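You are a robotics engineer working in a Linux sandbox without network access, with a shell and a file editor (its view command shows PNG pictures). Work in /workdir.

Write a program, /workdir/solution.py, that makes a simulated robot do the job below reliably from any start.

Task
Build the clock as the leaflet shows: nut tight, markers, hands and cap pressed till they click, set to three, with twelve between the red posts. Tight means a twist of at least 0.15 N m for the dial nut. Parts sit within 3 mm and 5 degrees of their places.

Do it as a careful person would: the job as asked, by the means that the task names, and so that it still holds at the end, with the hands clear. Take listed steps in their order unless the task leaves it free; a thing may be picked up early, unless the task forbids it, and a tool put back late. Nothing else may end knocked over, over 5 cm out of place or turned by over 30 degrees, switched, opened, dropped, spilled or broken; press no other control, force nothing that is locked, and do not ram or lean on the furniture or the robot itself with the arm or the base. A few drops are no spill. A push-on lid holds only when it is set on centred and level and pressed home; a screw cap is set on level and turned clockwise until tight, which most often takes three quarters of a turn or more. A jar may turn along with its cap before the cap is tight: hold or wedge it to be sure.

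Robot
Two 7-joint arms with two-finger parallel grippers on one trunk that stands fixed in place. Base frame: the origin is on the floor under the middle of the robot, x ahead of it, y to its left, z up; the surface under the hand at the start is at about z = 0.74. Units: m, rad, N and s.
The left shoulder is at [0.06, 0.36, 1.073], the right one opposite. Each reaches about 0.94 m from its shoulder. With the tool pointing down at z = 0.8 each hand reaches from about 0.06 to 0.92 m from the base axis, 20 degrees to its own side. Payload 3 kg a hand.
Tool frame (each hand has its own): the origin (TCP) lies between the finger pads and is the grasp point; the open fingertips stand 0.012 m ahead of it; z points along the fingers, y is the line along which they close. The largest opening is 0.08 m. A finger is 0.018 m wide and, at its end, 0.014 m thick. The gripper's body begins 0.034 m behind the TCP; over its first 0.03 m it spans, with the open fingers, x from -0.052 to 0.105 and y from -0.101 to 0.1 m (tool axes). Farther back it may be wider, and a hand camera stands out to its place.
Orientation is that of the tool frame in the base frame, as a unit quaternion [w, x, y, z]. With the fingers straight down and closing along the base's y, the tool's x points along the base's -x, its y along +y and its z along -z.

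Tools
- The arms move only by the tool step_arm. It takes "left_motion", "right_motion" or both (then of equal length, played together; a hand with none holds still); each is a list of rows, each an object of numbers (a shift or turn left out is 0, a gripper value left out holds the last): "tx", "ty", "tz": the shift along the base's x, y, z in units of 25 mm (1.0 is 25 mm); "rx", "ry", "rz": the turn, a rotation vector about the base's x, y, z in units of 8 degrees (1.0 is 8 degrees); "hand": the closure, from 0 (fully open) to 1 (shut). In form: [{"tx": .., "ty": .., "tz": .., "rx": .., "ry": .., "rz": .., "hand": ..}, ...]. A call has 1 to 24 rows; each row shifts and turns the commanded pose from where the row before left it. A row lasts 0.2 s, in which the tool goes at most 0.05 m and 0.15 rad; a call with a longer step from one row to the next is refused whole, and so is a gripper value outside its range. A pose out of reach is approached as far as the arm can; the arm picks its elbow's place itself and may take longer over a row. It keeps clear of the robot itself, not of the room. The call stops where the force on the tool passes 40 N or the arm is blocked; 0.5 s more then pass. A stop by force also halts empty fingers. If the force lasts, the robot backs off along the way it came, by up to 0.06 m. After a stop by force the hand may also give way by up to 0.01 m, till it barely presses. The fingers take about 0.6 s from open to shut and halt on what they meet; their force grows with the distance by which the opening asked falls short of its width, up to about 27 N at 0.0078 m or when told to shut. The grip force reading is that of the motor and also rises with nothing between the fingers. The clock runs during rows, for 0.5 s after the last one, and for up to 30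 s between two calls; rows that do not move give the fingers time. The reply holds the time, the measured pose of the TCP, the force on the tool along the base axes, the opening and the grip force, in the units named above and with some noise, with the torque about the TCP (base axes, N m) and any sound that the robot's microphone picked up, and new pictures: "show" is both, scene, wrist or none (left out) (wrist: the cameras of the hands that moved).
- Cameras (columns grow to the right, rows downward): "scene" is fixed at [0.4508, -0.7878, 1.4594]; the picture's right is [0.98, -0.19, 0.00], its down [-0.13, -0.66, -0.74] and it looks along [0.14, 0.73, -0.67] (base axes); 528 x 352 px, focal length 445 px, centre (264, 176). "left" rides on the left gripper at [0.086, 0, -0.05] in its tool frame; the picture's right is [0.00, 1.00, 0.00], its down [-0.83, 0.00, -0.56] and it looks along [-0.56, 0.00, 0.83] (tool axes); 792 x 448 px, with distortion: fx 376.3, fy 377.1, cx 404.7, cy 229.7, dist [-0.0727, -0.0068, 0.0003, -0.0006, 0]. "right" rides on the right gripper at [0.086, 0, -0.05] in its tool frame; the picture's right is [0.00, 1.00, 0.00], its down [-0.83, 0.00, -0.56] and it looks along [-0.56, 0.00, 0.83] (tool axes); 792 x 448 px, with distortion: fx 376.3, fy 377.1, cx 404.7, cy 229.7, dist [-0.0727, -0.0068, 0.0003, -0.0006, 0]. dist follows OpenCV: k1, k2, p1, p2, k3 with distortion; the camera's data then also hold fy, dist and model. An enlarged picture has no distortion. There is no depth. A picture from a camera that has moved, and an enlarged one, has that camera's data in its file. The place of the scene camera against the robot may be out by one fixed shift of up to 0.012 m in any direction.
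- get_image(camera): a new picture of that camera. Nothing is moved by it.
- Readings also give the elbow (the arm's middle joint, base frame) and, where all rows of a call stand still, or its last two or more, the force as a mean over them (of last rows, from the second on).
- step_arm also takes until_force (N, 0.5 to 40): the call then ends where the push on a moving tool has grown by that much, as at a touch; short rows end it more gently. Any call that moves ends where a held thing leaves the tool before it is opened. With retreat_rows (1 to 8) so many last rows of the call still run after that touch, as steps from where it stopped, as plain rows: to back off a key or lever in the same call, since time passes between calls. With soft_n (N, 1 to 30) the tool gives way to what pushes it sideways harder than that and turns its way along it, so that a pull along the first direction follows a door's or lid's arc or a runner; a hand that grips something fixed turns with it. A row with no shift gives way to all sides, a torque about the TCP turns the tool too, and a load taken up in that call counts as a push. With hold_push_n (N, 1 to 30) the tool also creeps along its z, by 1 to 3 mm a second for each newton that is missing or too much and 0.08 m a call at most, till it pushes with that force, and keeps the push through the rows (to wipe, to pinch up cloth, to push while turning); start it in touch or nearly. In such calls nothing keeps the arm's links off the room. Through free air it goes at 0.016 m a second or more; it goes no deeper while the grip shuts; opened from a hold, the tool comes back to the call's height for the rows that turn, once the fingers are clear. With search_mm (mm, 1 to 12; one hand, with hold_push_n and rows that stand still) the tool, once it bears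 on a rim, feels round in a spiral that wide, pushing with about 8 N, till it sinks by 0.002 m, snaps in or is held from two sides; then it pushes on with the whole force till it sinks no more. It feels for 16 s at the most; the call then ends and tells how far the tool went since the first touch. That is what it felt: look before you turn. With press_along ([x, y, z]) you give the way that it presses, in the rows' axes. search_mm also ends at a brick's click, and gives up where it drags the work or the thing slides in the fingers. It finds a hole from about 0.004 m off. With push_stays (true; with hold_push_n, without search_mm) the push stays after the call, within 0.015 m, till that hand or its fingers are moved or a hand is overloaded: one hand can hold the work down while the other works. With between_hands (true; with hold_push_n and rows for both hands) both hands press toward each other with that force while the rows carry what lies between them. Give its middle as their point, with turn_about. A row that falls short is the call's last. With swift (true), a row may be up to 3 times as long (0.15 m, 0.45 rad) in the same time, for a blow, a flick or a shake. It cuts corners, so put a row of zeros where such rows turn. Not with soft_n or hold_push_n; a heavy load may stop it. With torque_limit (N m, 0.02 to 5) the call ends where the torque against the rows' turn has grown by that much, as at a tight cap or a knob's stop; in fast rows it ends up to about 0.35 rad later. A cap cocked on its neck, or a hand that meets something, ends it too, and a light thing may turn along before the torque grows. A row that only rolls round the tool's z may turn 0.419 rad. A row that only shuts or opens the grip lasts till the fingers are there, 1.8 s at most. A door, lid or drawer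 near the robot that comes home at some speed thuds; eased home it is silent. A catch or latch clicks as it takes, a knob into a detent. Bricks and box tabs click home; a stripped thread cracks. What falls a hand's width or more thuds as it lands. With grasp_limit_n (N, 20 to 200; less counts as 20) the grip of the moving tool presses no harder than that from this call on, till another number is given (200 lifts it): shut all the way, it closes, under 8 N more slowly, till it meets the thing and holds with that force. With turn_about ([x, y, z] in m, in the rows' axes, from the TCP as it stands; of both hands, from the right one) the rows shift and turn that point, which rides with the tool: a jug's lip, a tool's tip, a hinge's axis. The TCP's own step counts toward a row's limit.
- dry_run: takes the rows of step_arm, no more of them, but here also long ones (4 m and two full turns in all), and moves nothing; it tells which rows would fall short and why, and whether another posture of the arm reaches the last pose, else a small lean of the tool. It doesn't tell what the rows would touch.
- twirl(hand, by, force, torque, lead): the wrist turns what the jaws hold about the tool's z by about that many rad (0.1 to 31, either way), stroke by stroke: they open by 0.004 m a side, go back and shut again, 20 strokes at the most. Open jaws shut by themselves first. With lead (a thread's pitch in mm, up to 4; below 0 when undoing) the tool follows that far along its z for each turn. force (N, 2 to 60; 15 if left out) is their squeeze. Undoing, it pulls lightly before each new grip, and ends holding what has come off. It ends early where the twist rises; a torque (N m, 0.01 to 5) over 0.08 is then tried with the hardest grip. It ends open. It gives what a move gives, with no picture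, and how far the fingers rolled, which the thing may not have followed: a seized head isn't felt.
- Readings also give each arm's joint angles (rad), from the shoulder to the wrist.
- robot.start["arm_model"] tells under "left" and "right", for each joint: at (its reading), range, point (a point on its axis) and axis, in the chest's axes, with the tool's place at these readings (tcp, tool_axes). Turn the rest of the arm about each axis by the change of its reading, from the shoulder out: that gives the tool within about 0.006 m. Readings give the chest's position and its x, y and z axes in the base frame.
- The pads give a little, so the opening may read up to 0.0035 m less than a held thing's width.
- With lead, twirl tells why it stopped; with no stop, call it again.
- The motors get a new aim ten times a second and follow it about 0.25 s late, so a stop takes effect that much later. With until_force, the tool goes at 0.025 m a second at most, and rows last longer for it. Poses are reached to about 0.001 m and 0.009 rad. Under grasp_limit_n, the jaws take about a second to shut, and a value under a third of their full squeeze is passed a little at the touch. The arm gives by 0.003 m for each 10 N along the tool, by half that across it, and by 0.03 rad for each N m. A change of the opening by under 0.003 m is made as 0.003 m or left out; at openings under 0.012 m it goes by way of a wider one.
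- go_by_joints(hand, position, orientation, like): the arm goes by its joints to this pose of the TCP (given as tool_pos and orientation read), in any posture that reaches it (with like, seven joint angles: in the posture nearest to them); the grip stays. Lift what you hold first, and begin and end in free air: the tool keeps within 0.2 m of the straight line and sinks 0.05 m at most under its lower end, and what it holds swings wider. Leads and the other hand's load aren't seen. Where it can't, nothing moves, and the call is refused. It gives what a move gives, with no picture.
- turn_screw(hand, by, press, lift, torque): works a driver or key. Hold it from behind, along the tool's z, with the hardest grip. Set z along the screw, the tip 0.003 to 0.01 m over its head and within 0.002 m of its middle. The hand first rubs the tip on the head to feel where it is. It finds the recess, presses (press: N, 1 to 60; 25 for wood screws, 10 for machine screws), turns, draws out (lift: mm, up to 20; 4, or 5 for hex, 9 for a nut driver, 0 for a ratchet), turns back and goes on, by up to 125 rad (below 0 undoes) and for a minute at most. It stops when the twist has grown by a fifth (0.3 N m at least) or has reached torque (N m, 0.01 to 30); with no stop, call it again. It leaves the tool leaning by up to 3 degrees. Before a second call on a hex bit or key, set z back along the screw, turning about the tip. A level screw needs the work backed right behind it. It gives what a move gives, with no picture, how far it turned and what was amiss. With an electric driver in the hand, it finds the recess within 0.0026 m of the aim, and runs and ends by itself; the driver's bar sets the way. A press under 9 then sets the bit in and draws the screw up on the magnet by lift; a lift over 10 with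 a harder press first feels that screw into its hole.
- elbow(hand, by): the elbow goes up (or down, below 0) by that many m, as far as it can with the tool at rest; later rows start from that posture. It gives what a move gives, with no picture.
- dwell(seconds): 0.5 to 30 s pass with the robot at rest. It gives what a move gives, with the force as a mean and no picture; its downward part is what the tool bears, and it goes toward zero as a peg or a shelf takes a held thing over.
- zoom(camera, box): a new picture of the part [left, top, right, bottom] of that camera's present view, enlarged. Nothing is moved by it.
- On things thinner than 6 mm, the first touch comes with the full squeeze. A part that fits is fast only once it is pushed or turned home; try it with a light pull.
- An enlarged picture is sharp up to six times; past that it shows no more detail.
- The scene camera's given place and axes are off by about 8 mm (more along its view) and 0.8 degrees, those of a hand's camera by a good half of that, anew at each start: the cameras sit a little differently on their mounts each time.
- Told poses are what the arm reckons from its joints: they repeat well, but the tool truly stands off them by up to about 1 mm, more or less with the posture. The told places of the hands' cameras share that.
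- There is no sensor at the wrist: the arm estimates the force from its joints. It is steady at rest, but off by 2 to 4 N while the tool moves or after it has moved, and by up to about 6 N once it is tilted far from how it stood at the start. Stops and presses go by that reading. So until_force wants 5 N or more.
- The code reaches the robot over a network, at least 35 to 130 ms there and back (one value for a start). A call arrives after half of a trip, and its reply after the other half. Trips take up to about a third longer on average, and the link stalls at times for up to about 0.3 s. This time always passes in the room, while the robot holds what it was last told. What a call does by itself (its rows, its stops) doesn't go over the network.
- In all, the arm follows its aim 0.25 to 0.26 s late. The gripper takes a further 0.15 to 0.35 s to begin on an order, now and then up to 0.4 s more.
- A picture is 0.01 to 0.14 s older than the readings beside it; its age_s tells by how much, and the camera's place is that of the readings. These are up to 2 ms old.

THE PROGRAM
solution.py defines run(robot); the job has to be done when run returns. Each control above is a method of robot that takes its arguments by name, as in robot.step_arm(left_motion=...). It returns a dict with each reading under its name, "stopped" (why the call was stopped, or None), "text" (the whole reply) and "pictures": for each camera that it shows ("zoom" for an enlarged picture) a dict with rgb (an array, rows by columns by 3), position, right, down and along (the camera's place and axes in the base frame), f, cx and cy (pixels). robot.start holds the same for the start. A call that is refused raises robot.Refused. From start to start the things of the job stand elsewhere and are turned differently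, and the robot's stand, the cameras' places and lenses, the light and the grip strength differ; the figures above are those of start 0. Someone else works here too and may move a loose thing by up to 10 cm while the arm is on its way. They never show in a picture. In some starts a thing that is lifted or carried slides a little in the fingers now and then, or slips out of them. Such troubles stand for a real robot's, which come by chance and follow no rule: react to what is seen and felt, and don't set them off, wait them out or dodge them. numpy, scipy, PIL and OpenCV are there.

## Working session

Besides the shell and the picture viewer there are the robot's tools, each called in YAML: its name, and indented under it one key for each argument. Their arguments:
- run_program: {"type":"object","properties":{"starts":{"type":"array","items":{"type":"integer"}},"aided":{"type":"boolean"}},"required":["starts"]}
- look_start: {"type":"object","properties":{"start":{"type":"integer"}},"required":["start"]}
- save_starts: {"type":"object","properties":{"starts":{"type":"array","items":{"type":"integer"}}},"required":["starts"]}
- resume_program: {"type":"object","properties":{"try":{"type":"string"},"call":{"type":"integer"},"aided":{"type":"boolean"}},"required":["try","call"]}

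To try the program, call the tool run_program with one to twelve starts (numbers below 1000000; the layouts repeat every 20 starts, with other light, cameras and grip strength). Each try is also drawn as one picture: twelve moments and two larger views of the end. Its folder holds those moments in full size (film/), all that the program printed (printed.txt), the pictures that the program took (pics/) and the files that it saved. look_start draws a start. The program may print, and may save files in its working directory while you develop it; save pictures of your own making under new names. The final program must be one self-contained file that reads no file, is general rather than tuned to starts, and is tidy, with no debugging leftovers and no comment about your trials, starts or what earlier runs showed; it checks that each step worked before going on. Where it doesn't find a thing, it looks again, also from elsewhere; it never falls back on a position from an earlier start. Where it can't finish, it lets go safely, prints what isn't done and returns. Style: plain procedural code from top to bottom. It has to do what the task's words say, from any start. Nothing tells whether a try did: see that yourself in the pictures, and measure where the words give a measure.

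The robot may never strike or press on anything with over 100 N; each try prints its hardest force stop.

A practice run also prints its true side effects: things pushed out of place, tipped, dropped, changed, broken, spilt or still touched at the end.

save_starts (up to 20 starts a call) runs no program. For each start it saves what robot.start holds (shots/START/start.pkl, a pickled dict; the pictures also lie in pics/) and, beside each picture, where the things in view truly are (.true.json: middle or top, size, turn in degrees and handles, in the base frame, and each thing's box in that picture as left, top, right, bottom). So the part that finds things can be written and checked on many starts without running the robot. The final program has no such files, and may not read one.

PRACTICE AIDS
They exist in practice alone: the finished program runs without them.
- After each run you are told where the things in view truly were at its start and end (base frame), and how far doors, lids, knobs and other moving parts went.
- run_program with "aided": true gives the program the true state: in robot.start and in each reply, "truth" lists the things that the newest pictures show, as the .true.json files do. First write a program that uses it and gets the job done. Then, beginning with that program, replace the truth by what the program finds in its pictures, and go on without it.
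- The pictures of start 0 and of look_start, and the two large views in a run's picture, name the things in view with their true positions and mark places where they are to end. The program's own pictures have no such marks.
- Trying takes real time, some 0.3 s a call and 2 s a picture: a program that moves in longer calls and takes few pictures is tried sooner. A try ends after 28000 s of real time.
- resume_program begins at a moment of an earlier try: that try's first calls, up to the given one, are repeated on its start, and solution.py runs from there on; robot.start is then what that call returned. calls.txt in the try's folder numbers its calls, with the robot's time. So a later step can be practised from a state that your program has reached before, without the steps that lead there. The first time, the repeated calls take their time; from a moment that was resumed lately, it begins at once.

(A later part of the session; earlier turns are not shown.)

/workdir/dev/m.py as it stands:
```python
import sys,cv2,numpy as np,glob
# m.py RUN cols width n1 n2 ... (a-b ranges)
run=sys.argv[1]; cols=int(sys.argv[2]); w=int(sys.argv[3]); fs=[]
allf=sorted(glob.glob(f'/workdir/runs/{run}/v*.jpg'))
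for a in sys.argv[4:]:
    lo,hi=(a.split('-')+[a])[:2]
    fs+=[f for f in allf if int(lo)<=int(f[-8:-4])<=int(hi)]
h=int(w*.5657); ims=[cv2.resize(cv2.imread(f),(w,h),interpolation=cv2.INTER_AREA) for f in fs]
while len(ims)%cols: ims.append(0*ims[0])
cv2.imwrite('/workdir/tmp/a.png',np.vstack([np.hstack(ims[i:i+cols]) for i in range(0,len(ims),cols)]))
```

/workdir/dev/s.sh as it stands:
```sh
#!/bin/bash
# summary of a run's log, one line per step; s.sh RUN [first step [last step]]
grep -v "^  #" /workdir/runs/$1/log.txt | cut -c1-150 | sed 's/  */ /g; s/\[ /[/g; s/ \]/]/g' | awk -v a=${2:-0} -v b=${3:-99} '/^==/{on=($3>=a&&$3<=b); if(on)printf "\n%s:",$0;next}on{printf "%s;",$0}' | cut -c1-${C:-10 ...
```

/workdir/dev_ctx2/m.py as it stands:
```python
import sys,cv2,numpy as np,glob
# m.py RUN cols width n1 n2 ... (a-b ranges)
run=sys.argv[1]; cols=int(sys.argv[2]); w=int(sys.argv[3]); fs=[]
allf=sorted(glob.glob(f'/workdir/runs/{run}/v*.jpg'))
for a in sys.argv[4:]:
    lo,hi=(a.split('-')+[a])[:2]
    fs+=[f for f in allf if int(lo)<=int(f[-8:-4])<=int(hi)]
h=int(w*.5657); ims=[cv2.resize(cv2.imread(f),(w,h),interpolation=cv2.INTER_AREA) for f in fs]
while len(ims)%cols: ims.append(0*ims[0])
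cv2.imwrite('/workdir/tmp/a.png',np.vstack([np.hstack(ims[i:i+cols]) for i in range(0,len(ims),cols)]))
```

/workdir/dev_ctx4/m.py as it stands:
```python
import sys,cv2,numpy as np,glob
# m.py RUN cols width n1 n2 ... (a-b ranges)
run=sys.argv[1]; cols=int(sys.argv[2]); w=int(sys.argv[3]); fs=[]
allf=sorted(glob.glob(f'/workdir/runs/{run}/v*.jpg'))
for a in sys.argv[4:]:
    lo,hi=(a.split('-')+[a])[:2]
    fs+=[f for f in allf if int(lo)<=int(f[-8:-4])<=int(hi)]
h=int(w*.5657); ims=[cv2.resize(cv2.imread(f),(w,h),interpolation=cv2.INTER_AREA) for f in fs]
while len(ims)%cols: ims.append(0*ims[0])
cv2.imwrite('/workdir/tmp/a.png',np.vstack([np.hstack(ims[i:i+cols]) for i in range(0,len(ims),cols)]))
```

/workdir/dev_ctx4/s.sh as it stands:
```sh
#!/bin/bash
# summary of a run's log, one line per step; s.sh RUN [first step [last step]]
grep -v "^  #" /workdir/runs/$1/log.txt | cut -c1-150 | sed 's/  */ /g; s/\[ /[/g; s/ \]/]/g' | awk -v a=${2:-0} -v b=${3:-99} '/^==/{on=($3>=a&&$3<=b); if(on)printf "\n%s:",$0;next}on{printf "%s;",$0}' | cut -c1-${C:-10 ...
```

run_program:
  starts: [21,22,24,25,27,28,30,31,32,33]

```text
start 21: the program ran to its end; ended at 1288 s after 935 calls; force stops 0; side effects: none; picture: runs/026_start21/film.png
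truly, at the start (base frame, m): clock cradle middle [0.484, -0.016, 0.772], turned 10.0 degrees; clock movement middle [0.414, -0.238, 0.779], turned -87.0 degrees; rubber washer middle [0.548, 0.3, 0.758], turned -91.0 degrees; poured panel middle [0.586, -0.303, 0.792], turned -86.0 degrees; brass washer middle [0.547, 0.246, 0.757], turned -91.0 degrees; dial nut middle [0.547, 0.191, 0.753], turned -91.0 degrees; large marker middle [0.393, 0.303, 0.761], turned -91.0 degrees; small marker middle [0.437, 0.302, 0.761], turned -91.0 degrees; small marker middle [0.437, 0.256, 0.761], turned -91.0 degrees; large marker middle [0.393, 0.257, 0.761], turned -91.0 degrees; small marker middle [0.436, 0.21, 0.761], turned -91.0 degrees; small marker middle [0.435, 0.164, 0.761], turned -91.0 degrees; large marker middle [0.392, 0.211, 0.761], turned -91.0 degrees; small marker middle [0.481, 0.301, 0.761], turned -91.0 degrees; small marker middle [0.481, 0.255, 0.761], turned -91.0 degrees; large marker middle [0.391, 0.165, 0.761], turned -91.0 degrees
truly, at the end (base frame, m): clock cradle middle [0.482, -0.015, 0.772], turned 11.0 degrees; clock movement middle [0.48, -0.005, 0.804], turned 10.0 degrees; rubber washer middle [0.482, -0.015, 0.792], turned -93.0 degrees; poured panel middle [0.481, -0.015, 0.797], turned -79.0 degrees; brass washer middle [0.481, -0.015, 0.801], turned -133.0 degrees; dial nut middle [0.481, -0.015, 0.807], turned -68.0 degrees; large marker middle [0.495, -0.086, 0.802], turned -91.0 degrees; small marker middle [0.529, -0.07, 0.802], turned -91.0 degrees; small marker middle [0.55, -0.039, 0.802], turned -91.0 degrees; large marker middle [0.553, -0.001, 0.802], turned -91.0 degrees; small marker middle [0.457, -0.084, 0.802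], turned -91.0 degrees; small marker middle [0.537, 0.033, 0.802], turned -30.0 degrees; large marker middle [0.41, -0.028, 0.802], turned -91.0 degrees; small marker middle [0.426, -0.062, 0.802], turned -90.0 degrees; small marker middle [0.506, 0.054, 0.802], turned -90.0 degrees; large marker middle [0.468, 0.057, 0.802], turned -46.0 degrees
rubber washer: the rubber washer slipped out of the fingers
rubber washer: the left hand fell short of its goal
cap: the shaft is not where it was

start 22: the program ran to its end; ended at 1092 s after 766 calls; force stops 2, the hardest at 40 N; side effects: none; picture: runs/026_start22/film.png
truly, at the start (base frame, m): clock cradle middle [0.593, -0.065, 0.772], turned 83.0 degrees; clock movement middle [0.432, -0.261, 0.779], turned 56.0 degrees; rubber washer middle [0.62, 0.252, 0.758], turned -93.0 degrees; poured panel middle [0.63, -0.315, 0.792], turned -90.0 degrees; brass washer middle [0.616, 0.198, 0.757], turned -93.0 degrees; dial nut middle [0.613, 0.143, 0.753], turned -93.0 degrees; large marker middle [0.465, 0.261, 0.761], turned -93.0 degrees; small marker middle [0.509, 0.258, 0.761], turned -93.0 degrees; small marker middle [0.506, 0.212, 0.761], turned -93.0 degrees; large marker middle [0.462, 0.215, 0.761], turned -93.0 degrees; small marker middle [0.503, 0.167, 0.761], turned -93.0 degrees; small marker middle [0.501, 0.121, 0.761], turned -93.0 degrees; large marker middle [0.459, 0.169, 0.761], turned -93.0 degrees; small marker middle [0.553, 0.256, 0.761], turned -93.0 degrees; small marker middle [0.55, 0.21, 0.761], turned -93.0 degrees; large marker middle [0.457, 0.123, 0.761], turned -93.0 degrees
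truly, at the end (base frame, m): clock cradle middle [0.593, -0.066, 0.772], turned 83.0 degrees; clock movement middle [0.583, -0.065, 0.804], turned 83.0 degrees; rubber washer middle [0.593, -0.066, 0.792], turned -97.0 degrees; poured panel middle [0.592, -0.066, 0.797], turned -97.0 degrees; brass washer middle [0.592, -0.066, 0.801], turned -94.0 degrees; dial nut middle [0.592, -0.066, 0.807], turned -145.0 degrees; large marker middle [0.665, -0.074, 0.803], turned -93.0 degrees; small marker middle [0.651, -0.109, 0.802], turned -94.0 degrees; small marker middle [0.621, -0.133, 0.802], turned -94.0 degrees; large marker middle [0.584, -0.138, 0.802], turned -94.0 degrees; small marker middle [0.659, -0.037, 0.802], turned -95.0 degrees; small marker middle [0.549, -0.124, 0.802], turned -63.0 degrees; large marker middle [0.601, 0.007, 0.803], turned -94.0 degrees; small marker middle [0.564, 0.001, 0.802], turned -94.0 degrees; small marker middle [0.636, -0.007, 0.802], turned -94.0 degrees; large marker middle [0.52, -0.057, 0.802], turned -94.0 degrees

start 24: the program ran to its end; ended at 1594 s after 1092 calls; force stops 1, the hardest at 50 N; side effects: none; picture: runs/026_start24/film.png
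truly, at the start (base frame, m): clock cradle middle [0.678, -0.002, 0.772], turned -9.0 degrees; clock movement middle [0.453, -0.184, 0.776], turned 49.0 degrees; rubber washer middle [0.66, 0.314, 0.758], turned -90.0 degrees; poured panel middle [0.685, -0.246, 0.792], turned -88.0 degrees; brass washer middle [0.66, 0.26, 0.757], turned -90.0 degrees; dial nut middle [0.66, 0.205, 0.753], turned -90.0 degrees; large marker middle [0.505, 0.314, 0.761], turned -90.0 degrees; small marker middle [0.549, 0.314, 0.761], turned -90.0 degrees; small marker middle [0.549, 0.268, 0.761], turned -90.0 degrees; large marker middle [0.505, 0.268, 0.761], turned -90.0 degrees; small marker middle [0.549, 0.222, 0.761], turned -90.0 degrees; small marker middle [0.549, 0.176, 0.761], turned -90.0 degrees; large marker middle [0.505, 0.222, 0.761], turned -90.0 degrees; small marker middle [0.593, 0.314, 0.761], turned -90.0 degrees; small marker middle [0.593, 0.268, 0.761], turned -90.0 degrees; large marker middle [0.505, 0.176, 0.761], turned -90.0 degrees
truly, at the end (base frame, m): clock cradle middle [0.678, -0.003, 0.772], turned -9.0 degrees; clock movement middle [0.679, 0.006, 0.804], turned -10.0 degrees; rubber washer middle [0.678, -0.003, 0.792], turned -95.0 degrees; poured panel middle [0.677, -0.003, 0.797], turned -99.0 degrees; brass washer middle [0.677, -0.003, 0.801], turned -90.0 degrees; dial nut middle [0.678, -0.003, 0.807], turned -58.0 degrees; large marker middle [0.749, -0.014, 0.802], turned -90.0 degrees; small marker middle [0.734, -0.049, 0.802], turned -90.0 degrees; small marker middle [0.703, -0.071, 0.802], turned -90.0 degrees; large marker middle [0.665, -0.075, 0.802], turned -90.0 degrees; small marker middle [0.745, 0.023, 0.802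], turned -90.0 degrees; small marker middle [0.723, 0.054, 0.802], turned -76.0 degrees; large marker middle [0.688, 0.069, 0.802], turned -91.0 degrees; small marker middle [0.631, -0.06, 0.802], turned -90.0 degrees; small marker middle [0.609, -0.029, 0.802], turned -90.0 degrees; large marker middle [0.605, 0.009, 0.802], turned -90.0 degrees
cap: the right hand fell short of its goal
cap: a move was stopped: stopped in row 6 (left hand): the force on the tool passed its limit at 50 N 
cap: the left hand fell short of its goal

start 25: the program ran to its end; ended at 1130 s after 784 calls; force stops 2, the hardest at 40 N; side effects: none; picture: runs/026_start25/film.png
truly, at the start (base frame, m): clock cradle middle [0.682, -0.064, 0.772], turned 100.0 degrees; clock movement middle [0.457, -0.304, 0.777], turned 18.0 degrees; rubber washer middle [0.651, 0.261, 0.758], turned -89.0 degrees; poured panel middle [0.682, -0.353, 0.792], turned -87.0 degrees; brass washer middle [0.652, 0.207, 0.757], turned -89.0 degrees; dial nut middle [0.654, 0.152, 0.753], turned -89.0 degrees; large marker middle [0.496, 0.257, 0.761], turned -89.0 degrees; small marker middle [0.54, 0.258, 0.761], turned -89.0 degrees; small marker middle [0.541, 0.212, 0.761], turned -89.0 degrees; large marker middle [0.497, 0.211, 0.761], turned -89.0 degrees; small marker middle [0.542, 0.166, 0.761], turned -89.0 degrees; small marker middle [0.543, 0.12, 0.761], turned -89.0 degrees; large marker middle [0.498, 0.165, 0.761], turned -89.0 degrees; small marker middle [0.584, 0.259, 0.761], turned -89.0 degrees; small marker middle [0.585, 0.213, 0.761], turned -89.0 degrees; large marker middle [0.499, 0.119, 0.761], turned -89.0 degrees
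truly, at the end (base frame, m): clock cradle middle [0.68, -0.063, 0.772], turned 100.0 degrees; clock movement middle [0.67, -0.065, 0.804], turned 99.0 degrees; rubber washer middle [0.679, -0.063, 0.792], turned -88.0 degrees; poured panel middle [0.679, -0.062, 0.797], turned -80.0 degrees; brass washer middle [0.679, -0.063, 0.801], turned -88.0 degrees; dial nut middle [0.679, -0.063, 0.807], turned -118.0 degrees; large marker middle [0.751, -0.05, 0.802], turned -88.0 degrees; small marker middle [0.735, -0.016, 0.802], turned -90.0 degrees; small marker middle [0.653, -0.131, 0.802], turned -87.0 degrees; large marker middle [0.667, 0.009, 0.802], turned -88.0 degrees; small marker middle [0.725, -0.119, 0.802], turned -89.0 degrees; small marker middle [0.747, -0.088, 0.802], turned -74.0 degrees; large marker middle [0.607, -0.075, 0.802], turned -88.0 degrees; small marker middle [0.704, 0.006, 0.802], turned -87.0 degrees; small marker middle [0.623, -0.109, 0.802], turned -89.0 degrees; large marker middle [0.691, -0.134, 0.802], turned -88.0 degrees
cap: the shaft is not where it was
cap: the shaft is not where it was
cap: the shaft is not where it was
cap: the shaft is not where it was
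cap: the shaft is not where it was

start 27: the program ran to its end; ended at 1618 s after 1042 calls; force stops 2, the hardest at 40 N; side effects: none; picture: runs/026_start27/film.png
truly, at the start (base frame, m): clock cradle middle [0.57, -0.125, 0.772], turned -85.0 degrees; clock movement middle [0.432, -0.5, 0.77], turned -105.0 degrees; rubber washer middle [0.608, 0.214, 0.758], turned -90.0 degrees; poured panel middle [0.632, -0.362, 0.792], turned -91.0 degrees; brass washer middle [0.608, 0.16, 0.757], turned -90.0 degrees; dial nut middle [0.616, 0.118, 0.753], turned 17.0 degrees; large marker middle [0.453, 0.213, 0.761], turned -90.0 degrees; small marker middle [0.497, 0.213, 0.761], turned -90.0 degrees; small marker middle [0.497, 0.167, 0.761], turned -90.0 degrees; large marker middle [0.453, 0.167, 0.761], turned -90.0 degrees; small marker middle [0.497, 0.121, 0.761], turned -90.0 degrees; small marker middle [0.497, 0.075, 0.761], turned -90.0 degrees; large marker middle [0.453, 0.121, 0.761], turned -90.0 degrees; small marker middle [0.541, 0.213, 0.761], turned -90.0 degrees; small marker middle [0.541, 0.167, 0.761], turned -90.0 degrees; large marker middle [0.453, 0.075, 0.761], turned -90.0 degrees
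truly, at the end (base frame, m): clock cradle middle [0.566, -0.119, 0.772], turned -86.0 degrees; clock movement middle [0.576, -0.118, 0.804], turned -87.0 degrees; rubber washer middle [0.567, -0.119, 0.792], turned -94.0 degrees; poured panel middle [0.565, -0.119, 0.797], turned -86.0 degrees; brass washer middle [0.566, -0.119, 0.801], turned -90.0 degrees; dial nut middle [0.566, -0.119, 0.807], turned -8.0 degrees; large marker middle [0.571, -0.192, 0.802], turned -89.0 degrees; small marker middle [0.606, -0.179, 0.802], turned -89.0 degrees; small marker middle [0.631, -0.15, 0.802], turned -89.0 degrees; large marker middle [0.638, -0.113, 0.802], turned -88.0 degrees; small marker middle [0.534, -0.184, 0.802], turned -90.0 degrees; small marker middle [0.626, -0.078, 0.802], turned -45.0 degrees; large marker middle [0.493, -0.124, 0.802], turned -90.0 degrees; small marker middle [0.597, -0.053, 0.802], turned -90.0 degrees; small marker middle [0.5, -0.087, 0.802], turned -90.0 degrees; large marker middle [0.56, -0.046, 0.802], turned -60.0 degrees
rubber washer: the rubber washer slipped out of the fingers
rubber washer: a turn was stopped: stopped (left hand): the force on the tool passed its limit at 40 N
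dial nut: the dial nut does not come tight
cap: a move was stopped: stopped in row 6 (left hand): the force on the tool passed its limit at 40 N 
cap: the shaft is not where it was
cap: the shaft is not where it was

start 28: the program ran to its end; ended at 1150 s after 795 calls; force stops 0; side effects: none; picture: runs/026_start28/film.png
truly, at the start (base frame, m): clock cradle middle [0.593, -0.129, 0.772], turned -72.0 degrees; clock movement middle [0.516, -0.388, 0.779], turned 1.0 degrees; rubber washer middle [0.66, 0.214, 0.758], turned -90.0 degrees; poured panel middle [0.695, -0.4, 0.792], turned -83.0 degrees; brass washer middle [0.66, 0.16, 0.757], turned -90.0 degrees; dial nut middle [0.648, 0.094, 0.753], turned 11.0 degrees; large marker middle [0.505, 0.214, 0.761], turned -90.0 degrees; small marker middle [0.549, 0.214, 0.761], turned -90.0 degrees; small marker middle [0.549, 0.168, 0.761], turned -90.0 degrees; large marker middle [0.505, 0.168, 0.761], turned -90.0 degrees; small marker middle [0.549, 0.122, 0.761], turned -90.0 degrees; small marker middle [0.549, 0.076, 0.761], turned -90.0 degrees; large marker middle [0.505, 0.122, 0.761], turned -90.0 degrees; small marker middle [0.593, 0.214, 0.761], turned -90.0 degrees; small marker middle [0.593, 0.168, 0.761], turned -90.0 degrees; large marker middle [0.505, 0.076, 0.761], turned -90.0 degrees
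truly, at the end (base frame, m): clock cradle middle [0.593, -0.129, 0.772], turned -72.0 degrees; clock movement middle [0.603, -0.127, 0.804], turned -72.0 degrees; rubber washer middle [0.594, -0.13, 0.792], turned -93.0 degrees; poured panel middle [0.594, -0.13, 0.797], turned -73.0 degrees; brass washer middle [0.594, -0.13, 0.801], turned -94.0 degrees; dial nut middle [0.594, -0.13, 0.807], turned -55.0 degrees; large marker middle [0.615, -0.199, 0.802], turned -90.0 degrees; small marker middle [0.665, -0.146, 0.802], turned -90.0 degrees; small marker middle [0.578, -0.201, 0.802], turned -89.0 degrees; large marker middle [0.663, -0.108, 0.802], turned -90.0 degrees; small marker middle [0.643, -0.076, 0.802], turned -90.0 degrees; small marker middle [0.647, -0.179, 0.802], turned -105.0 degrees; large marker middle [0.524, -0.152, 0.802], turned -91.0 degrees; small marker middle [0.544, -0.183, 0.802], turned -90.0 degrees; small marker middle [0.609, -0.058, 0.802], turned -90.0 degrees; large marker middle [0.572, -0.06, 0.802], turned -90.0 degrees

start 30: the program ran to its end; ended at 2012 s after 1616 calls; force stops 3, the hardest at 40 N; side effects: none; picture: runs/026_start30/film.png
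truly, at the start (base frame, m): clock cradle middle [0.512, -0.119, 0.772], turned 91.0 degrees; clock movement middle [0.336, -0.294, 0.779], turned -50.0 degrees; rubber washer middle [0.54, 0.207, 0.758], turned -97.0 degrees; poured panel middle [0.532, -0.365, 0.792], turned -92.0 degrees; brass washer middle [0.534, 0.153, 0.757], turned -97.0 degrees; dial nut middle [0.544, 0.098, 0.753], turned 121.0 degrees; large marker middle [0.387, 0.225, 0.761], turned -97.0 degrees; small marker middle [0.43, 0.22, 0.761], turned -97.0 degrees; small marker middle [0.425, 0.174, 0.761], turned -97.0 degrees; large marker middle [0.381, 0.179, 0.761], turned -97.0 degrees; small marker middle [0.42, 0.129, 0.761], turned -97.0 degrees; small marker middle [0.414, 0.083, 0.761], turned -97.0 degrees; large marker middle [0.376, 0.134, 0.761], turned -97.0 degrees; small marker middle [0.474, 0.215, 0.761], turned -97.0 degrees; small marker middle [0.469, 0.169, 0.761], turned -97.0 degrees; large marker middle [0.37, 0.088, 0.761], turned -97.0 degrees
truly, at the end (base frame, m): clock cradle middle [0.511, -0.119, 0.772], turned 91.0 degrees; clock movement middle [0.501, -0.119, 0.804], turned 90.0 degrees; rubber washer middle [0.511, -0.119, 0.792], turned -103.0 degrees; poured panel middle [0.511, -0.119, 0.797], turned -88.0 degrees; brass washer middle [0.51, -0.119, 0.801], turned -97.0 degrees; dial nut middle [0.511, -0.119, 0.807], turned 99.0 degrees; large marker middle [0.512, -0.192, 0.802], turned -65.0 degrees; small marker middle [0.549, -0.181, 0.802], turned -97.0 degrees; small marker middle [0.575, -0.154, 0.802], turned -96.0 degrees; large marker middle [0.583, -0.117, 0.802], turned -96.0 degrees; small marker middle [0.476, -0.183, 0.802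], turned -96.0 degrees; small marker middle [0.448, -0.157, 0.802], turned -67.0 degrees; large marker middle [0.438, -0.121, 0.802], turned -96.0 degrees; small marker middle [0.573, -0.081, 0.802], turned -98.0 degrees; small marker middle [0.545, -0.055, 0.802], turned -97.0 degrees; large marker middle [0.509, -0.046, 0.802], turned -97.0 degrees
large marker 1: the large marker could not be gripped
small marker 8: the small marker could not be gripped
minute hand: the minute hand was not found
minute hand: the minute hand was not found
minute hand: the minute hand was not found
minute hand: the minute hand was not found
minute hand: the minute hand was not found
minute hand: the minute hand was not found
GAVE UP minute hand

start 31: the program ran to its end; ended at 1546 s after 1131 calls; force stops 0; side effects: none; picture: runs/026_start31/film.png
truly, at the start (base frame, m): clock cradle middle [0.619, -0.106, 0.772], turned -2.0 degrees; clock movement middle [0.489, -0.32, 0.779], turned -10.0 degrees; rubber washer middle [0.599, 0.205, 0.758], turned -88.0 degrees; poured panel middle [0.629, -0.403, 0.792], turned -100.0 degrees; brass washer middle [0.601, 0.151, 0.757], turned -88.0 degrees; dial nut middle [0.603, 0.096, 0.753], turned -88.0 degrees; large marker middle [0.444, 0.199, 0.761], turned -88.0 degrees; small marker middle [0.488, 0.201, 0.761], turned -88.0 degrees; small marker middle [0.49, 0.155, 0.761], turned -88.0 degrees; large marker middle [0.446, 0.153, 0.761], turned -88.0 degrees; small marker middle [0.491, 0.109, 0.761], turned -88.0 degrees; small marker middle [0.493, 0.063, 0.761], turned -88.0 degrees; large marker middle [0.447, 0.107, 0.761], turned -88.0 degrees; small marker middle [0.532, 0.203, 0.761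], turned -88.0 degrees; small marker middle [0.534, 0.157, 0.761], turned -88.0 degrees; large marker middle [0.449, 0.061, 0.761], turned -88.0 degrees
truly, at the end (base frame, m): clock cradle middle [0.613, -0.105, 0.772], turned -2.0 degrees; clock movement middle [0.613, -0.095, 0.804], turned -3.0 degrees; rubber washer middle [0.613, -0.104, 0.792], turned -91.0 degrees; poured panel middle [0.613, -0.104, 0.797], turned -92.0 degrees; brass washer middle [0.613, -0.105, 0.801], turned -68.0 degrees; dial nut middle [0.613, -0.105, 0.807], turned -53.0 degrees; large marker middle [0.61, -0.177, 0.802], turned -78.0 degrees; small marker middle [0.677, -0.07, 0.802], turned -88.0 degrees; small marker middle [0.574, -0.166, 0.802], turned -88.0 degrees; large marker middle [0.686, -0.107, 0.802], turned -88.0 degrees; small marker middle [0.647, -0.169, 0.802], turned -88.0 degrees; small marker middle [0.675, -0.143, 0.802], turned -74.0 degrees; large marker middle [0.615, -0.031, 0.802], turned -88.0 degrees; small marker middle [0.651, -0.042, 0.802], turned -71.0 degrees; small marker middle [0.548, -0.139, 0.802], turned -85.0 degrees; large marker middle [0.54, -0.102, 0.802], turned -88.0 degrees
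minute hand: the minute hand does not point as it should
minute hand: the minute hand does not point as it should
minute hand: the minute hand does not point as it should
minute hand: the minute hand does not point as it should
minute hand: the minute hand does not point as it should
minute hand: the minute hand does not point as it should
GAVE UP minute hand

start 32: the program ran to its end; ended at 1910 s after 1384 calls; force stops 1, the hardest at 40 N; side effects: none; picture: runs/026_start32/film.png
truly, at the start (base frame, m): clock cradle middle [0.592, -0.118, 0.772], turned -174.0 degrees; clock movement middle [0.438, -0.507, 0.77], turned -91.0 degrees; rubber washer middle [0.616, 0.2, 0.758], turned -94.0 degrees; poured panel middle [0.63, -0.365, 0.792], turned -90.0 degrees; brass washer middle [0.612, 0.146, 0.757], turned -94.0 degrees; dial nut middle [0.608, 0.091, 0.753], turned -94.0 degrees; large marker middle [0.461, 0.211, 0.761], turned -94.0 degrees; small marker middle [0.505, 0.208, 0.761], turned -94.0 degrees; small marker middle [0.502, 0.162, 0.761], turned -94.0 degrees; large marker middle [0.458, 0.165, 0.761], turned -94.0 degrees; small marker middle [0.498, 0.116, 0.761], turned -94.0 degrees; small marker middle [0.495, 0.07, 0.761], turned -94.0 degrees; large marker middle [0.454, 0.119, 0.761], turned -94.0 degrees; small marker middle [0.549, 0.205, 0.761], turned -94.0 degrees; small marker middle [0.546, 0.159, 0.761], turned -94.0 degrees; large marker middle [0.451, 0.073, 0.761], turned -94.0 degrees
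truly, at the end (base frame, m): clock cradle middle [0.59, -0.118, 0.772], turned -174.0 degrees; clock movement middle [0.591, -0.128, 0.804], turned -175.0 degrees; rubber washer middle [0.591, -0.118, 0.792], turned -99.0 degrees; poured panel middle [0.59, -0.118, 0.797], turned -84.0 degrees; brass washer middle [0.59, -0.117, 0.801], turned -93.0 degrees; dial nut middle [0.591, -0.118, 0.807], turned -73.0 degrees; large marker middle [0.598, -0.19, 0.802], turned -95.0 degrees; small marker middle [0.633, -0.177, 0.802], turned -95.0 degrees; small marker middle [0.657, -0.147, 0.802], turned -95.0 degrees; large marker middle [0.663, -0.11, 0.802], turned -95.0 degrees; small marker middle [0.56, -0.184, 0.802], turned -95.0 degrees; small marker middle [0.65, -0.075, 0.802], turned -65.0 degrees; large marker middle [0.518, -0.125, 0.802], turned -95.0 degrees; small marker middle [0.62, -0.051, 0.802], turned -94.0 degrees; small marker middle [0.531, -0.16, 0.802], turned -94.0 degrees; large marker middle [0.583, -0.045, 0.802], turned -80.0 degrees
dial nut: a move was stopped: stopped in row 4 (left hand): the arm was blocked (forearm on something 
dial nut: the left hand fell short of its goal
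dial nut: a move was stopped: stopped in row 5 (left hand): the arm was blocked (forearm on something

start 33: the program ran to its end; ended at 3448 s after 2655 calls; force stops 0; side effects: none; picture: runs/026_start33/film.png
truly, at the start (base frame, m): clock cradle middle [0.585, -0.086, 0.772], turned -89.0 degrees; clock movement middle [0.442, -0.317, 0.779], turned -46.0 degrees; rubber washer middle [0.61, 0.214, 0.758], turned -90.0 degrees; poured panel middle [0.63, -0.365, 0.792], turned -90.0 degrees; brass washer middle [0.61, 0.16, 0.757], turned -90.0 degrees; dial nut middle [0.625, 0.101, 0.753], turned 153.0 degrees; large marker middle [0.455, 0.214, 0.761], turned -90.0 degrees; small marker middle [0.499, 0.214, 0.761], turned -90.0 degrees; small marker middle [0.499, 0.168, 0.761], turned -90.0 degrees; large marker middle [0.455, 0.168, 0.761], turned -90.0 degrees; small marker middle [0.499, 0.122, 0.761], turned -90.0 degrees; small marker middle [0.499, 0.076, 0.761], turned -90.0 degrees; large marker middle [0.455, 0.122, 0.761], turned -90.0 degrees; small marker middle [0.543, 0.214, 0.761], turned -90.0 degrees; small marker middle [0.543, 0.168, 0.761], turned -90.0 degrees; large marker middle [0.455, 0.076, 0.761], turned -90.0 degrees
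truly, at the end (base frame, m): clock cradle middle [0.585, -0.087, 0.772], turned -89.0 degrees; rubber washer middle [0.585, -0.086, 0.792], turned -95.0 degrees; poured panel middle [0.585, -0.087, 0.797], turned -89.0 degrees; brass washer middle [0.585, -0.087, 0.801], turned -90.0 degrees; dial nut middle [0.585, -0.086, 0.807], turned -169.0 degrees; large marker middle [0.658, -0.086, 0.802], turned -90.0 degrees; small marker middle [0.649, -0.123, 0.802], turned -90.0 degrees; small marker middle [0.623, -0.15, 0.802], turned -90.0 degrees; large marker middle [0.586, -0.16, 0.802], turned -90.0 degrees; small marker middle [0.648, -0.05, 0.802], turned -90.0 degrees; small marker middle [0.523, -0.124, 0.802], turned -15.0 degrees; large marker middle [0.585, -0.014, 0.802], turned -90.0 degrees; small marker middle [0.55, -0.15, 0.802], turned -90.0 degrees; small marker middle [0.621, -0.023, 0.802], turned -89.0 degrees; large marker middle [0.512, -0.087, 0.802], turned -75.0 degrees; small marker middle [0.548, -0.024, 0.802], turned -90.0 degrees
cap: the cap was not found
cap: the cap was not found
cap: the cap was not found
cap: the cap was not found
cap: the cap was not found
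cap: the cap was not found
GAVE UP cap
```

```bash
cd /workdir; df -h /workdir | tail -1; for s in 21 22 24 25 27 28 32; do echo "--- $s"; C=900 dev/s.sh 026_start$s 21 21; done
```

```text
/dev/vda        252G   15G   67G  18% /
--- 21

== step 21 cap call 864 real 842 elbow y 0.36: plan left 15 40; grip [-3.74 0.01 5.41] 15 False; set down 40 [0.1 -0.07 0.68]; stray cap [392.07 20.9 804.46] [391.72 20.9 803.51] 2 -46 0.84 True; part cap [392.55 20.82 807.67] 0.99; grip [0.06 -0. 4.73] 0 False; held -0.63 [-0.25 0.02 4.74] 0.93; held -0.32 [-0.41 0.02 4.74] 1.0; shaft [-0.77 0.63 -0.14] 0.33;TROUBLE cap: the shaft is not where it was; cradle [481.8 -14.1 740.61] 101.2 0.77; held -0.18 [-0.5 0.02 4.75] 0.93; held -0.08 [-0.54 0.02 4.76] 1.0; shaft [-0.6 0.57 -0.03] 0.5; down [1.14 -0.34 0.63]; pushed 1;

--- 22

== step 21 cap call 739 real 818 elbow y 0.40: part cap [609.27 96.57 755.82] 0.67; grip [0.08 0. 5.48] -90 False; held -0.98 [-0.42 -0.02 5.49] 1.0; held -0.52 [-0.68 -0. 5.5] 0.93; shaft [-1.2 0.13 -0.29] 0.72; down [0.77 0.14 -1.55]; pushed 1;

--- 24

== step 21 cap call 736 real 878 elbow y 0.39: plan left 60 30; grip [-4.58 -0.01 5.68] 60 False; set down 30 [-0.49 -0.19 -1.59]; stray cap [605.01 60.8 805.37] [604.14 60.44 804.7] 177 -87 0.61 True; stray cap [600. 95. 757.12] [596.06 91.93 759.78] 94 -9 0.58 True; stray cap [606. 117. 757.12] [601.12 125.43 763.53] 109 -99 0.26 False; stray cap [628. 113. 757.12] [633.47 115.9 756.33] 90 77 0.29 False;TROUBLE cap: the right hand fell short of its goal; cradle [677.63 -2.77 739.65] 81.2 0.95; dial [-0.86 -0.12 1.23] 0.98; sits [-0.01 -0.28 -0.26] 0.0 0.14; dial [0.4 0.56 -0.05] 0.99; sits [0.36 0.15 -0.66] 0.0 0.19; plan left -45 -15;TROUBLE cap: a move was stopped: stopped in row 6 (left hand): the force on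 the tool passed its limit at 50 N (the readings are from after the stop); ; cradle [677.4 -2.67 739.63] 81.1 0.98; dial [-0.45 -0.02 1.06] 0.98; sits [0. -0.41 -0.68] 0.0 0.19; di

--- 25

== step 21 cap call 692 real 773 elbow y 0.39: part cap [655.37 107.27 755.91] 0.91; grip [-0.05 -0.01 5.39] -75 False; held -0.55 [-0.33 0.01 5.4] 0.74; held -0.46 [-0.56 0.22 5.4] 0.85; shaft [-1. -0.57 -0.09] 0.35;TROUBLE cap: the shaft is not where it was; cradle [679.76 -62.82 739.75] -170.5 0.65; held -0.3 [-0.71 0.26 5.41] 0.88; held -0.13 [-0.77 0.29 5.41] 0.88; shaft [0.27 -0.51 -0.3] 0.44;TROUBLE cap: the shaft is not where it was; cradle [679.79 -63.09 739.78] -170.5 0.63; held -0.12 [-0.83 0.28 5.42] 0.88; held -0.05 [-0.85 0.28 5.43] 0.88; shaft [-0.13 0.07 -0.04] 0.33;TROUBLE cap: the shaft is not where it was; cradle [679.85 -63.12 739.65] -170.5 0.68; held -0.08 [-0.9 0.28 5.44] 0.88; held -0.03 [-0.91 0.29 5.45] 0.88; shaft [0.06 -0.3 -0.28] 0.43;TROUBLE cap: the shaft is not where it was; cradle [679.56 -62.92 739.76] -170.5 0.62; held -0.07 [-0.95 0.29 5.46] 0.88; held

--- 27

== step 21 cap call 965 real 1124 elbow y 0.37: plan left 45 40;TROUBLE cap: a move was stopped: stopped in row 6 (left hand): the force on the tool passed its limit at 40 N (the readings are from after the stop); ; cradle [564.92 -120. 740.39] 4.0 0.75; dial [-0.14 0.61 -0.49] 0.98; sits [-0.01 -0.42 -1.63] 0.0 0.25; dial [0.78 0.14 -0.18] 0.99; sits [0.66 0.48 -2.03] 0.0 0.24; part cap [627.5 49.77 756.28] 1.0; grip [-0.15 0.01 4.81] -90 False; held -0.77 [-0.54 0.34 4.8] 1.0; held -0.34 [-0.71 0.43 4.79] 1.0; shaft [-0.88 -0.45 -0.1] 0.38;TROUBLE cap: the shaft is not where it was; cradle [564.97 -120.02 740.39] 4.1 0.67; held -0.14 [-0.78 0.42 4.77] 1.0; held -0.07 [-0.82 0.41 4.76] 1.0;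 shaft [0.2 1.51 -0.16] 0.36;TROUBLE cap: the shaft is not where it was; cradle [565.14 -119.88 740.36] 4.0 0.69; held -0.0 [-0.82 0.4 4.75] 1.0; held 0.02 [-0.81 0.41 4.74] 1.0; shaft [0.11 1.12 -0.1

--- 28

== step 21 cap call 769 real 869 elbow y 0.40: part cap [660.98 59.71 757.64] 0.93; grip [-0.45 -0.01 4.46] -75 False; held -0.55 [-0.73 0.16 4.48] 0.96; held -0.31 [-0.88 0.25 4.5] 0.93; shaft [0.18 -0.11 0.41] 0.92; down [0.13 -0.29 0.65]; pushed 1;

--- 32

== step 21 cap call 1357 real 1229 elbow y 0.36: part cap [603.97 47.06 758.57] 0.82; grip [-0.35 0.01 4.63] -90 False; held -0.86 [-0.78 -0. 4.64] 0.79; held -0.62 [-1.09 0.25 4.65] 0.97; shaft [0.76 0.14 -0.52] 0.63; down [0.12 -0.22 0.28]; pushed 1;
```

```bash
cd /workdir && st() { awk -v a="== step $2 " -v b="== step $(( $2 + 1 )) " 'index($0,a){on=1} index($0,b){on=0} on' runs/026_start$1/log.txt; }; declare -f st > dev/st.sh; st 27 21 | head -12 | cut -c1-230; echo; st 24 21 | grep -B7 "^TROUBLE" | cut -c1-200 | head -40
```

```text
== step 21 cap call 965 real 1124 elbow y 0.37
  #966 t1537 step_arm 1{'hand': 0.7250000000000001}  l [ 565.6 -119.   883.1] F[-0. -1.  0.] w22.2 
   plan left 45 40
  #967 t1539 step_arm 6  l [655.8 -17.7 881.6] F[-0.  0. -0.] w22.2 
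  #968 t1541 step_arm 5  l [656.2 -19.  880.8] F[-1. -1. -1.] w22.2 
  #969 t1543 step_arm 6  l [661.8 -12.8 808.7] F[-1. -0.  1.] w22.6  stopped in row 6 (left hand): the force on the tool passed its limit at 40 N (the readings are from after the stop); the commanded pose is now the measured one
TROUBLE cap: a move was stopped: stopped in row 6 (left hand): the force on the tool passed its limit at 40 N (the readings are from after the stop); the commanded pose is now the measured one
  #971 t1545 step_arm 1{'hand': 0.6425000000000001}  l [660.9 -14.  808.7] F[-1. -1. -1.] w28.5 
  #972 t1546 step_arm 2  l [660.8 -13.3 880.6] F[-0. -0. -2.] w28.5 
  #973 t1548 step_arm 10  l [ 543.9 -117.5  952.6] F[ 0. -1. -2.] w28.5 
   cradle [ 564.92 -120.    740.39] 4.0 0.75
  #976 t1551 step_arm 2  l [ 564.4 -120.5  891.3] F[-0. -0.  1.] w28.5 

  #799 t1276 step_arm 3  l [634.2 113.2 879.6] F[ 3. -1. -2.] w21.1 
  #800 t1280 go_by_joints 0 [0.34 0.59 0.04 1.69 0.08 1.11 0.33] l [634.5 113.  879.6] F[ 2.  1. -1.] w21.1 
  #801 t1280 step_arm 1  l [635.  113.  867.7] F[2. 0. 0.] w21.1 
   stray cap [628.   113.   757.12] [633.47 115.9  756.33] 90 77 0.29 False
  #804 t1283 step_arm 1  l [634.9 113.1 879.1] F[-0. -0. -2.] w21.1 
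  #805 t1287 step_arm 11  l [ 499.7  349.1 1199.7] F[-1. -1. -1.] w21.1 
  #806 t1291 step_arm 18  r [782.3  51.6 885.7] F[-0. -2.  0.] w23.1 right hand out of reach, approached as far as the arm can: row 18 (row 18: the arm is stretched; short by 0.029 m and 0.035 rad)
TROUBLE cap: the right hand fell short of its goal
--
  #839 t1325 step_arm 7  l [ 479.   -40.3 1040.8] F[ 3.  0. -1.] w21.1 
  #845 t1328 step_arm 1{'hand': 0.7250000000000001}  l [ 479.4  -40.1 1040.8] F[ 3. -0. -2.] w21.1 
   plan left -45 -15
  #846 t1330 step_arm 7  l [636.6  74.7 880.1] F[ 1. -1.  0.] w21.1 
  #847 t1332 go_by_joints 0 [ 0.42  0.52  0.04  1.85 -0.03  0.76 -0.31] l [637.6  75.2 879.2] F[ 2. -0.  1.] w21.1 
  #848 t1333 step_arm 2  l [637.4  75.6 879.3] F[ 1.  2. -0.] w21.1 
  #849 t1335 step_arm 6  l [641.9  74.7 814.1] F[2. 1. 5.] w21.1  stopped in row 6 (left hand): the force on the tool passed its limit at 50 N (the readings are from after the stop); the commanded pos
TROUBLE cap: a move was stopped: stopped in row 6 (left hand): the force on the tool passed its limit at 50 N (the readings are from after the stop); the commanded pose is now the measured one
--
   stray cap [542.   490.   757.12] [551.15 495.2  739.09] 73 -136 0.29 False
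  #988 t1488 step_arm 1  l [548.8 490.  879.2] F[ 2.  1. -1.] w26.9 
  #989 t1491 step_arm 13  l [775.1  65.7 879.9] F[-1.  1. -1.] w26.9 
  #990 t1493 go_by_joints 0 [ 0.48  1.09 -0.08  0.83 -0.17  1.33 -1.08] l [774.7  64.9 879.1] F[2. 1. 0.] w26.9 
  #991 t1494 step_arm 1  l [775.4  64.8 868.1] F[ 1.  0. -0.] w26.9 
  #994 t1496 step_arm 1  l [774.8  65.3 878.7] F[ 0. -0. -2.] w26.9 
  #995 t1497 step_arm 3  l [776.1  68.6 879.3] F[ 2. -0. -1.] w26.9 left hand out of reach, approached as far as the arm can: row 2 (row 2: the arm is stretched; short by 0.004 m and 0.105 rad) 
TROUBLE cap: the left hand fell short of its goal
```

```bash
cd /workdir && C=1500 dev/s.sh 026_start33 21 21; C=1300 dev/s.sh 026_start30 20 20;  C=1500 dev/s.sh 026_start31 19 20
```

```text
== step 21 cap call 688 real 751 elbow y 0.36: plan left 60 30; grip [-4.99 0. 4.83] 60 False; set down 30 [0.04 -0.13 0.48]; stray cap [504.06 -34.87 803.71] [503.81 -35.17 805.12] 2 -74 0.65 True; stray cap [702. -210. 757.77] [687.38 -213.6 781.61] 60 -91 0.14 False; stray cap [696. -202. 757.77] [693.84 -188.99 771.67] 89 104 0.27 False; stray cap [668. 9. 757.77] [679.31 11.92 775.62] 91 90 0.51 True; stray cap [685. 10. 757.77] [691.62 -4.9 732.34] 90 -179 0.36 False; stray cap [490. 393. 757.77] [496.97 402.29 745.21] 107 43 0.2 False; stray cap [667. -8. 757.77] [659.08 -8.27 740.11] 71 91 0.43 False; stray cap [713. -34. 757.77] [707.53 -44. 743.95] 90 -16 0.07 False; stray cap [713. -13. 757.77] [705.59 -18.54 744.89] 88 -179 0.03 False; stray cap [713. -210. 757.77] [703.37 -197.77 779.05] 106 149 0.04 False; stray cap [692. -235. 757.77] [689.41 -249.57 735.02] 91 76 0.11 False; stray cap [715. -238. 757.77] [728.11 -250.3 739.54] 91 75 0.24 False; stray cap [689. 48. 757.77] [678.32 44.14 781.62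] 72 95 0.32 False; stray cap [709. 26. 757.77] [697.45 6. 741.42] 86 91 0.43 False; stray cap [671. -179. 757.77] [665.51 -182.43 763.77] 87 -95 0.49 True; swing refused right [0.71 0.05 0.88 0. 0. 0.26] [0.52 1.29 0.02 0.46 0.12 1.58 2.08]; stray cap [710. 49. 757.77] [726.07 47.48 740.86] 105 -1 0.31 False; stray cap [712. -148. 757.77] [695.46 -131.51 764.49] 97 -179 0.2 False; stray cap [711. -168. 757.77] [705.32 -179.48 764.95] 104 16 0.2 False; stray cap [703. -39.


== step 20 minute hand call 831 real 858 elbow y 0.41: part minute hand [618.4 120.36 753.94] 0.66; stray minute hand [616. 118. 756.8] [617.89 118.43 753.02] 2 -115 0.93 True; stray minute hand [500. -329. 756.8] [505.78 -315.8 780.18] 63 -92 0.33 False;TROUBLE minute hand: the minute hand was not found; cradle [511.22 -118.27 739.8] -179.4 0.51; dial [0.21 -0.09 -1.96] 0.89; sits [-0.03 -1.18 0.59] -91.2 0.45; dial [-0.28 -1.14 0.15] 0.93; sits [-0.06 -0.03 0.34] -98.4 0.24; part minute hand [618.23 119.84 755.03] 0.56; stray minute hand [616. 118. 756.8] [618.3 118.07 751.44] 2 -90 0.96 True; stray minute hand [499. -329. 756.8] [506.4 -316.11 780.09] 64 -92 0.22 False; stray minute hand [539. -331. 756.8] [533.58 -319.78 780.38] 97 89 0.34 False;TROUBLE minute hand: the minute hand was not found; cradle [511.36 -119.73 739.77] -179.4 0.39; cradle [511.35 -118.2 739.78] -179.4 0.48; cradle [510.79 -119.89 739.76] -179.0 0.44; cradle [510.26 -119.29 739.7] -178.6 0.53; dial [1.12 0.99 -1.72] 0.91; sits [-0.04 -0.67 0.99] -92.0 0.41; dial [-0.22 -1.35 0.2] 0.93; sits [-0.3 -0.03 -2.31] -103.2 0.4; part minute hand [618.4 120.25 754.38] 0.69; stray minute hand [616. 118. 756.8] [618.26 118.28 751.96] 1 -83 0.95 True; stray minute hand [499. -328. 756.8] [487.99 -315.24 780.97] 63


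== step 19 hour hand call 655 real 709 elbow y 0.28: part hour hand [447.27 -397.12 757.61] 0.83; grip [-0.27 0.01 4.99] 79 False; held -0.25 [-0.39 0.04 5.04] 0.87; held -0.21 [-0.5 0.05 5.08] 0.9; shaft [-0.21 -2.1 0.1] 0.83; down [0.27 0.09 0.78]; pushed 1; dial [0.54 0.58 -1.69] 0.97; shaft [-0.82 -0.32 -0.02] 0.93; sits [0.24 0.01 -0.18] -0.0 0.73;
== step 20 minute hand call 697 real 751 elbow y 0.40: part minute hand [688.44 156.72 758.46] 0.83; grip [-0.16 0.02 5.44] 39 False; held -0.24 [-0.28 -0.32 5.43] 0.54; SLID? [0.13 -0.39 -0.25] 0 0.55; SLID? [-0.07 -0.37 -0.17] 1 0.56; held -0.11 [-0.33 -0.38 5.42] 0.57; SLID? [0.08 -0.07 -0.14] 0 0.59; SLID? [-0.15 -0.08 -0.05] 2 0.59; shaft [0.07 1.16 -0.08] 0.98; down [0.6 -0.01 1.63]; pushed 1; dial [0.23 0.3 1.52] 0.94; sits [-0.13 -0.45 0.81] -10.2 0.73; dial [-0.45 0.16 -0.27] 0.93; sits [-0.17 -0.43 0.49] -10.8 0.77; dial [0.01 0.14 0.35] 0.93; sits [-0.17 -0.37 0.86] -10.8 0.75; dial [-0.16 -0.31 -0.] 0.94; sits [-0.17 -0.4 0.87] -11.5 0.72;TROUBLE minute hand: the minute hand does not point as it should; cradle [618.84 -105.7 739.79] 88.3 0.76; dial [-0.9 0.51 1.29] 0.94; sits [-0.14 -0.41 0.38] -10.5 0.75; dial [0.09 -0.25 0.04] 0.94; sits [-0.16 -0.38 0.49] -10.8 0.73; dial [-0.03 0.29 -0.13] 0.95; sits [-0.15 -0.41 0.29] -10.8 0.72; dial [-0.07 0.29 0.16] 0.94; sits [-0.17 -0.4 0.45] -10.8 0.74; dial [-0.43 0.19 -0.09] 0.94; sits [-0.11 -0.43 0.33] -10.8 0.71;TROUBLE minute hand: the minute hand does not point as it should; cradle [618.04 -105.32 739.83] 88.3 0.84; dial [-0.77 0.69 1.27] 0.93; sits [-0.12 -0.43 0.41] -10.6 0.74; dial [-0.07 -0.07 0.12] 0.94; sits [-0.12 -0.36 0.47] -10.7 0.74; dial [-0.21 0.23 -0.04] 0.93; sits [-0.15 -0.4 0.43] -10.8 0.73; dial [-0.24 -0.17 -0.2] 0.95; sits [-0.12 -0.42 0.19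] -10.7 0.7; dial [-0.19 0.19 0.06] 0.95; sits [-0.13 
```

```bash
cd /workdir && . dev/st.sh; st 31 20 | sed -n '1,62p' | cut -c1-170 | tail -42
```

```text
  #718 t1056 step_arm 7  l [ 631.3 -107.1  859.2] F[0. 2. 1.] w12.5 
   held -0.11 [-0.33 -0.38  5.42] 0.57
   SLID? [ 0.08 -0.07 -0.14] 0 0.59
   SLID? [-0.15 -0.08 -0.05] 2 0.59
   shaft [ 0.07  1.16 -0.08] 0.98
  #721 t1058 step_arm 2  l [ 619.7 -105.9  850.5] F[1. 2. 0.] w12.5 
  #722 t1061 step_arm 12 {'until_force': 6.0} l [ 619.7 -105.5  837.2] F[-0.  2.  1.] w12.5 stopped in row 12 (left hand): the force on the tool changed by as much as was
   down [ 0.6  -0.01  1.63]
  #723 t1063 step_arm 8 {'hold_push_n': 20} l [ 619.6 -105.4  835.3] F[-8. 10. 20.] w12.3 heard: snap
   pushed 1
  #724 t1065 step_arm 1{'hand': 0.72125}  l [ 619.5 -105.2  835.2] F[-0.  3. -0.] w22.4 
  #725 t1066 step_arm 2  l [ 618.9 -105.3  854.8] F[ 1.  1. -1.] w22.4 
  #726 t1067 step_arm 1  l [ 619.2 -105.8  880.5] F[2. 2. 1.] w22.4 
  #727 t1068 step_arm 1  l [ 619.4 -105.7  881. ] F[1. 1. 0.] w22.4 
  #728 t1070 go_by_joints 0 [ 0.71  0.77 -0.01  1.42  0.01  0.96  0.69] l [ 618.9 -106.1  882.1] F[-1.  1. -1.] w22.4 
   dial [0.23 0.3  1.52] 0.94
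   sits [-0.13 -0.45  0.81] -10.2 0.73
  #732 t1073 step_arm 1{'hand': 0.7250000000000001}  l [ 618.9 -106.1  882.1] F[-1.  1. -1.] w22.4 
  #733 t1074 step_arm 1  l [ 619.1 -106.1  879.9] F[-1.  1. -0.] w22.4 
  #734 t1077 go_by_joints 0 [ 0.67  0.77  0.03  1.42 -0.03  0.96 -1.07] l [ 618.9 -105.7  879.6] F[ 1.  2. -0.] w22.4 
  #735 t1078 step_arm 1  l [ 618.9 -106.1  867.5] F[1. 1. 0.] w22.4 
  #736 t1080 step_arm 11 {'until_force': 6.0} l [ 618.9 -106.1  837.3] F[2. 1. 0.] w22.4 
  #737 t1081 step_arm 1{'hand': 1.0}  l [ 619.1 -106.   837.4] F[2. 1. 0.] w12.5 
  #738 t1082 step_arm 2 {'torque_limit': 0.25} l [ 619.2 -105.9  837.4] F[-1.  1.  1.] w12.3 
  #739 t1083 step_arm 1{'hand': 0.7250000000000001}  l [ 619.2 -105.9  837.4] F[-1.  1.  1.] w22.2 
  #740 t1084 step_arm 2  l [ 619.4 -105.9  867. ] F[-0.  0. -1.] w22.2 
  #741 t1085 step_arm 1  l [ 619.2 -105.6  879.9] F[ 0.  1. -1.] w22.2 
  #742 t1086 step_arm 1  l [ 618.2 -105.4  881.9] F[ 0.  0. -2.] w22.2 
  #743 t1088 go_by_joints 0 [ 0.7   0.76 -0.01  1.43  0.01  0.95  0.69] l [ 618.6 -105.3  881.9] F[ 2.  2. -0.] w22.2 
   dial [-0.45  0.16 -0.27] 0.93
   sits [-0.17 -0.43  0.49] -10.8 0.77
  #747 t1091 step_arm 1{'hand': 0.7250000000000001}  l [ 618.6 -105.3  881.9] F[ 2.  2. -0.] w22.2 
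  #748 t1092 step_arm 1  l [ 618.7 -105.4  879.9] F[2. 1. 0.] w22.2 
  #749 t1095 go_by_joints 0 [ 0.68  0.77  0.03  1.43 -0.02  0.95 -1.08] l [ 618.4 -105.9  879.6] F[ 0.  0. -0.] w22.2 
  #750 t1096 step_arm 1  l [ 618.1 -105.9  866.6] F[ 0. -0.  1.] w22.2 
  #751 t1098 step_arm 10 {'until_force': 6.0} l [ 618.7 -105.9  837.5] F[0. 0. 2.] w22.2 
  #752 t1100 step_arm 1{'hand': 1.0}  l [ 619.  -105.9  837.6] F[ 2. -0.  2.] w12.8 
  #753 t1100 step_arm 2 {'torque_limit': 0.25} l [ 619.  -105.5  837.6] F[4. 1. 1.] w12.3 
  #754 t1102 step_arm 1{'hand': 0.7250000000000001}  l [ 619.  -105.5  837.5] F[0. 2. 0.] w22.4 
  #755 t1103 step_arm 2  l [ 618.1 -105.1  866.4] F[-0.  2. -2.] w22.4 
  #756 t1104 step_arm 1  l [ 618.4 -105.6  880.5] F[-0.  1.  0.] w22.4 
  #757 t1104 step_arm 1  l [ 618.5 -105.5  881.4] F[ 0.  1. -0.] w22.4 
```

```bash
cd /workdir && python3 dev/m.py 026_start31 3 640 700-735
```

```text
(no output)
```

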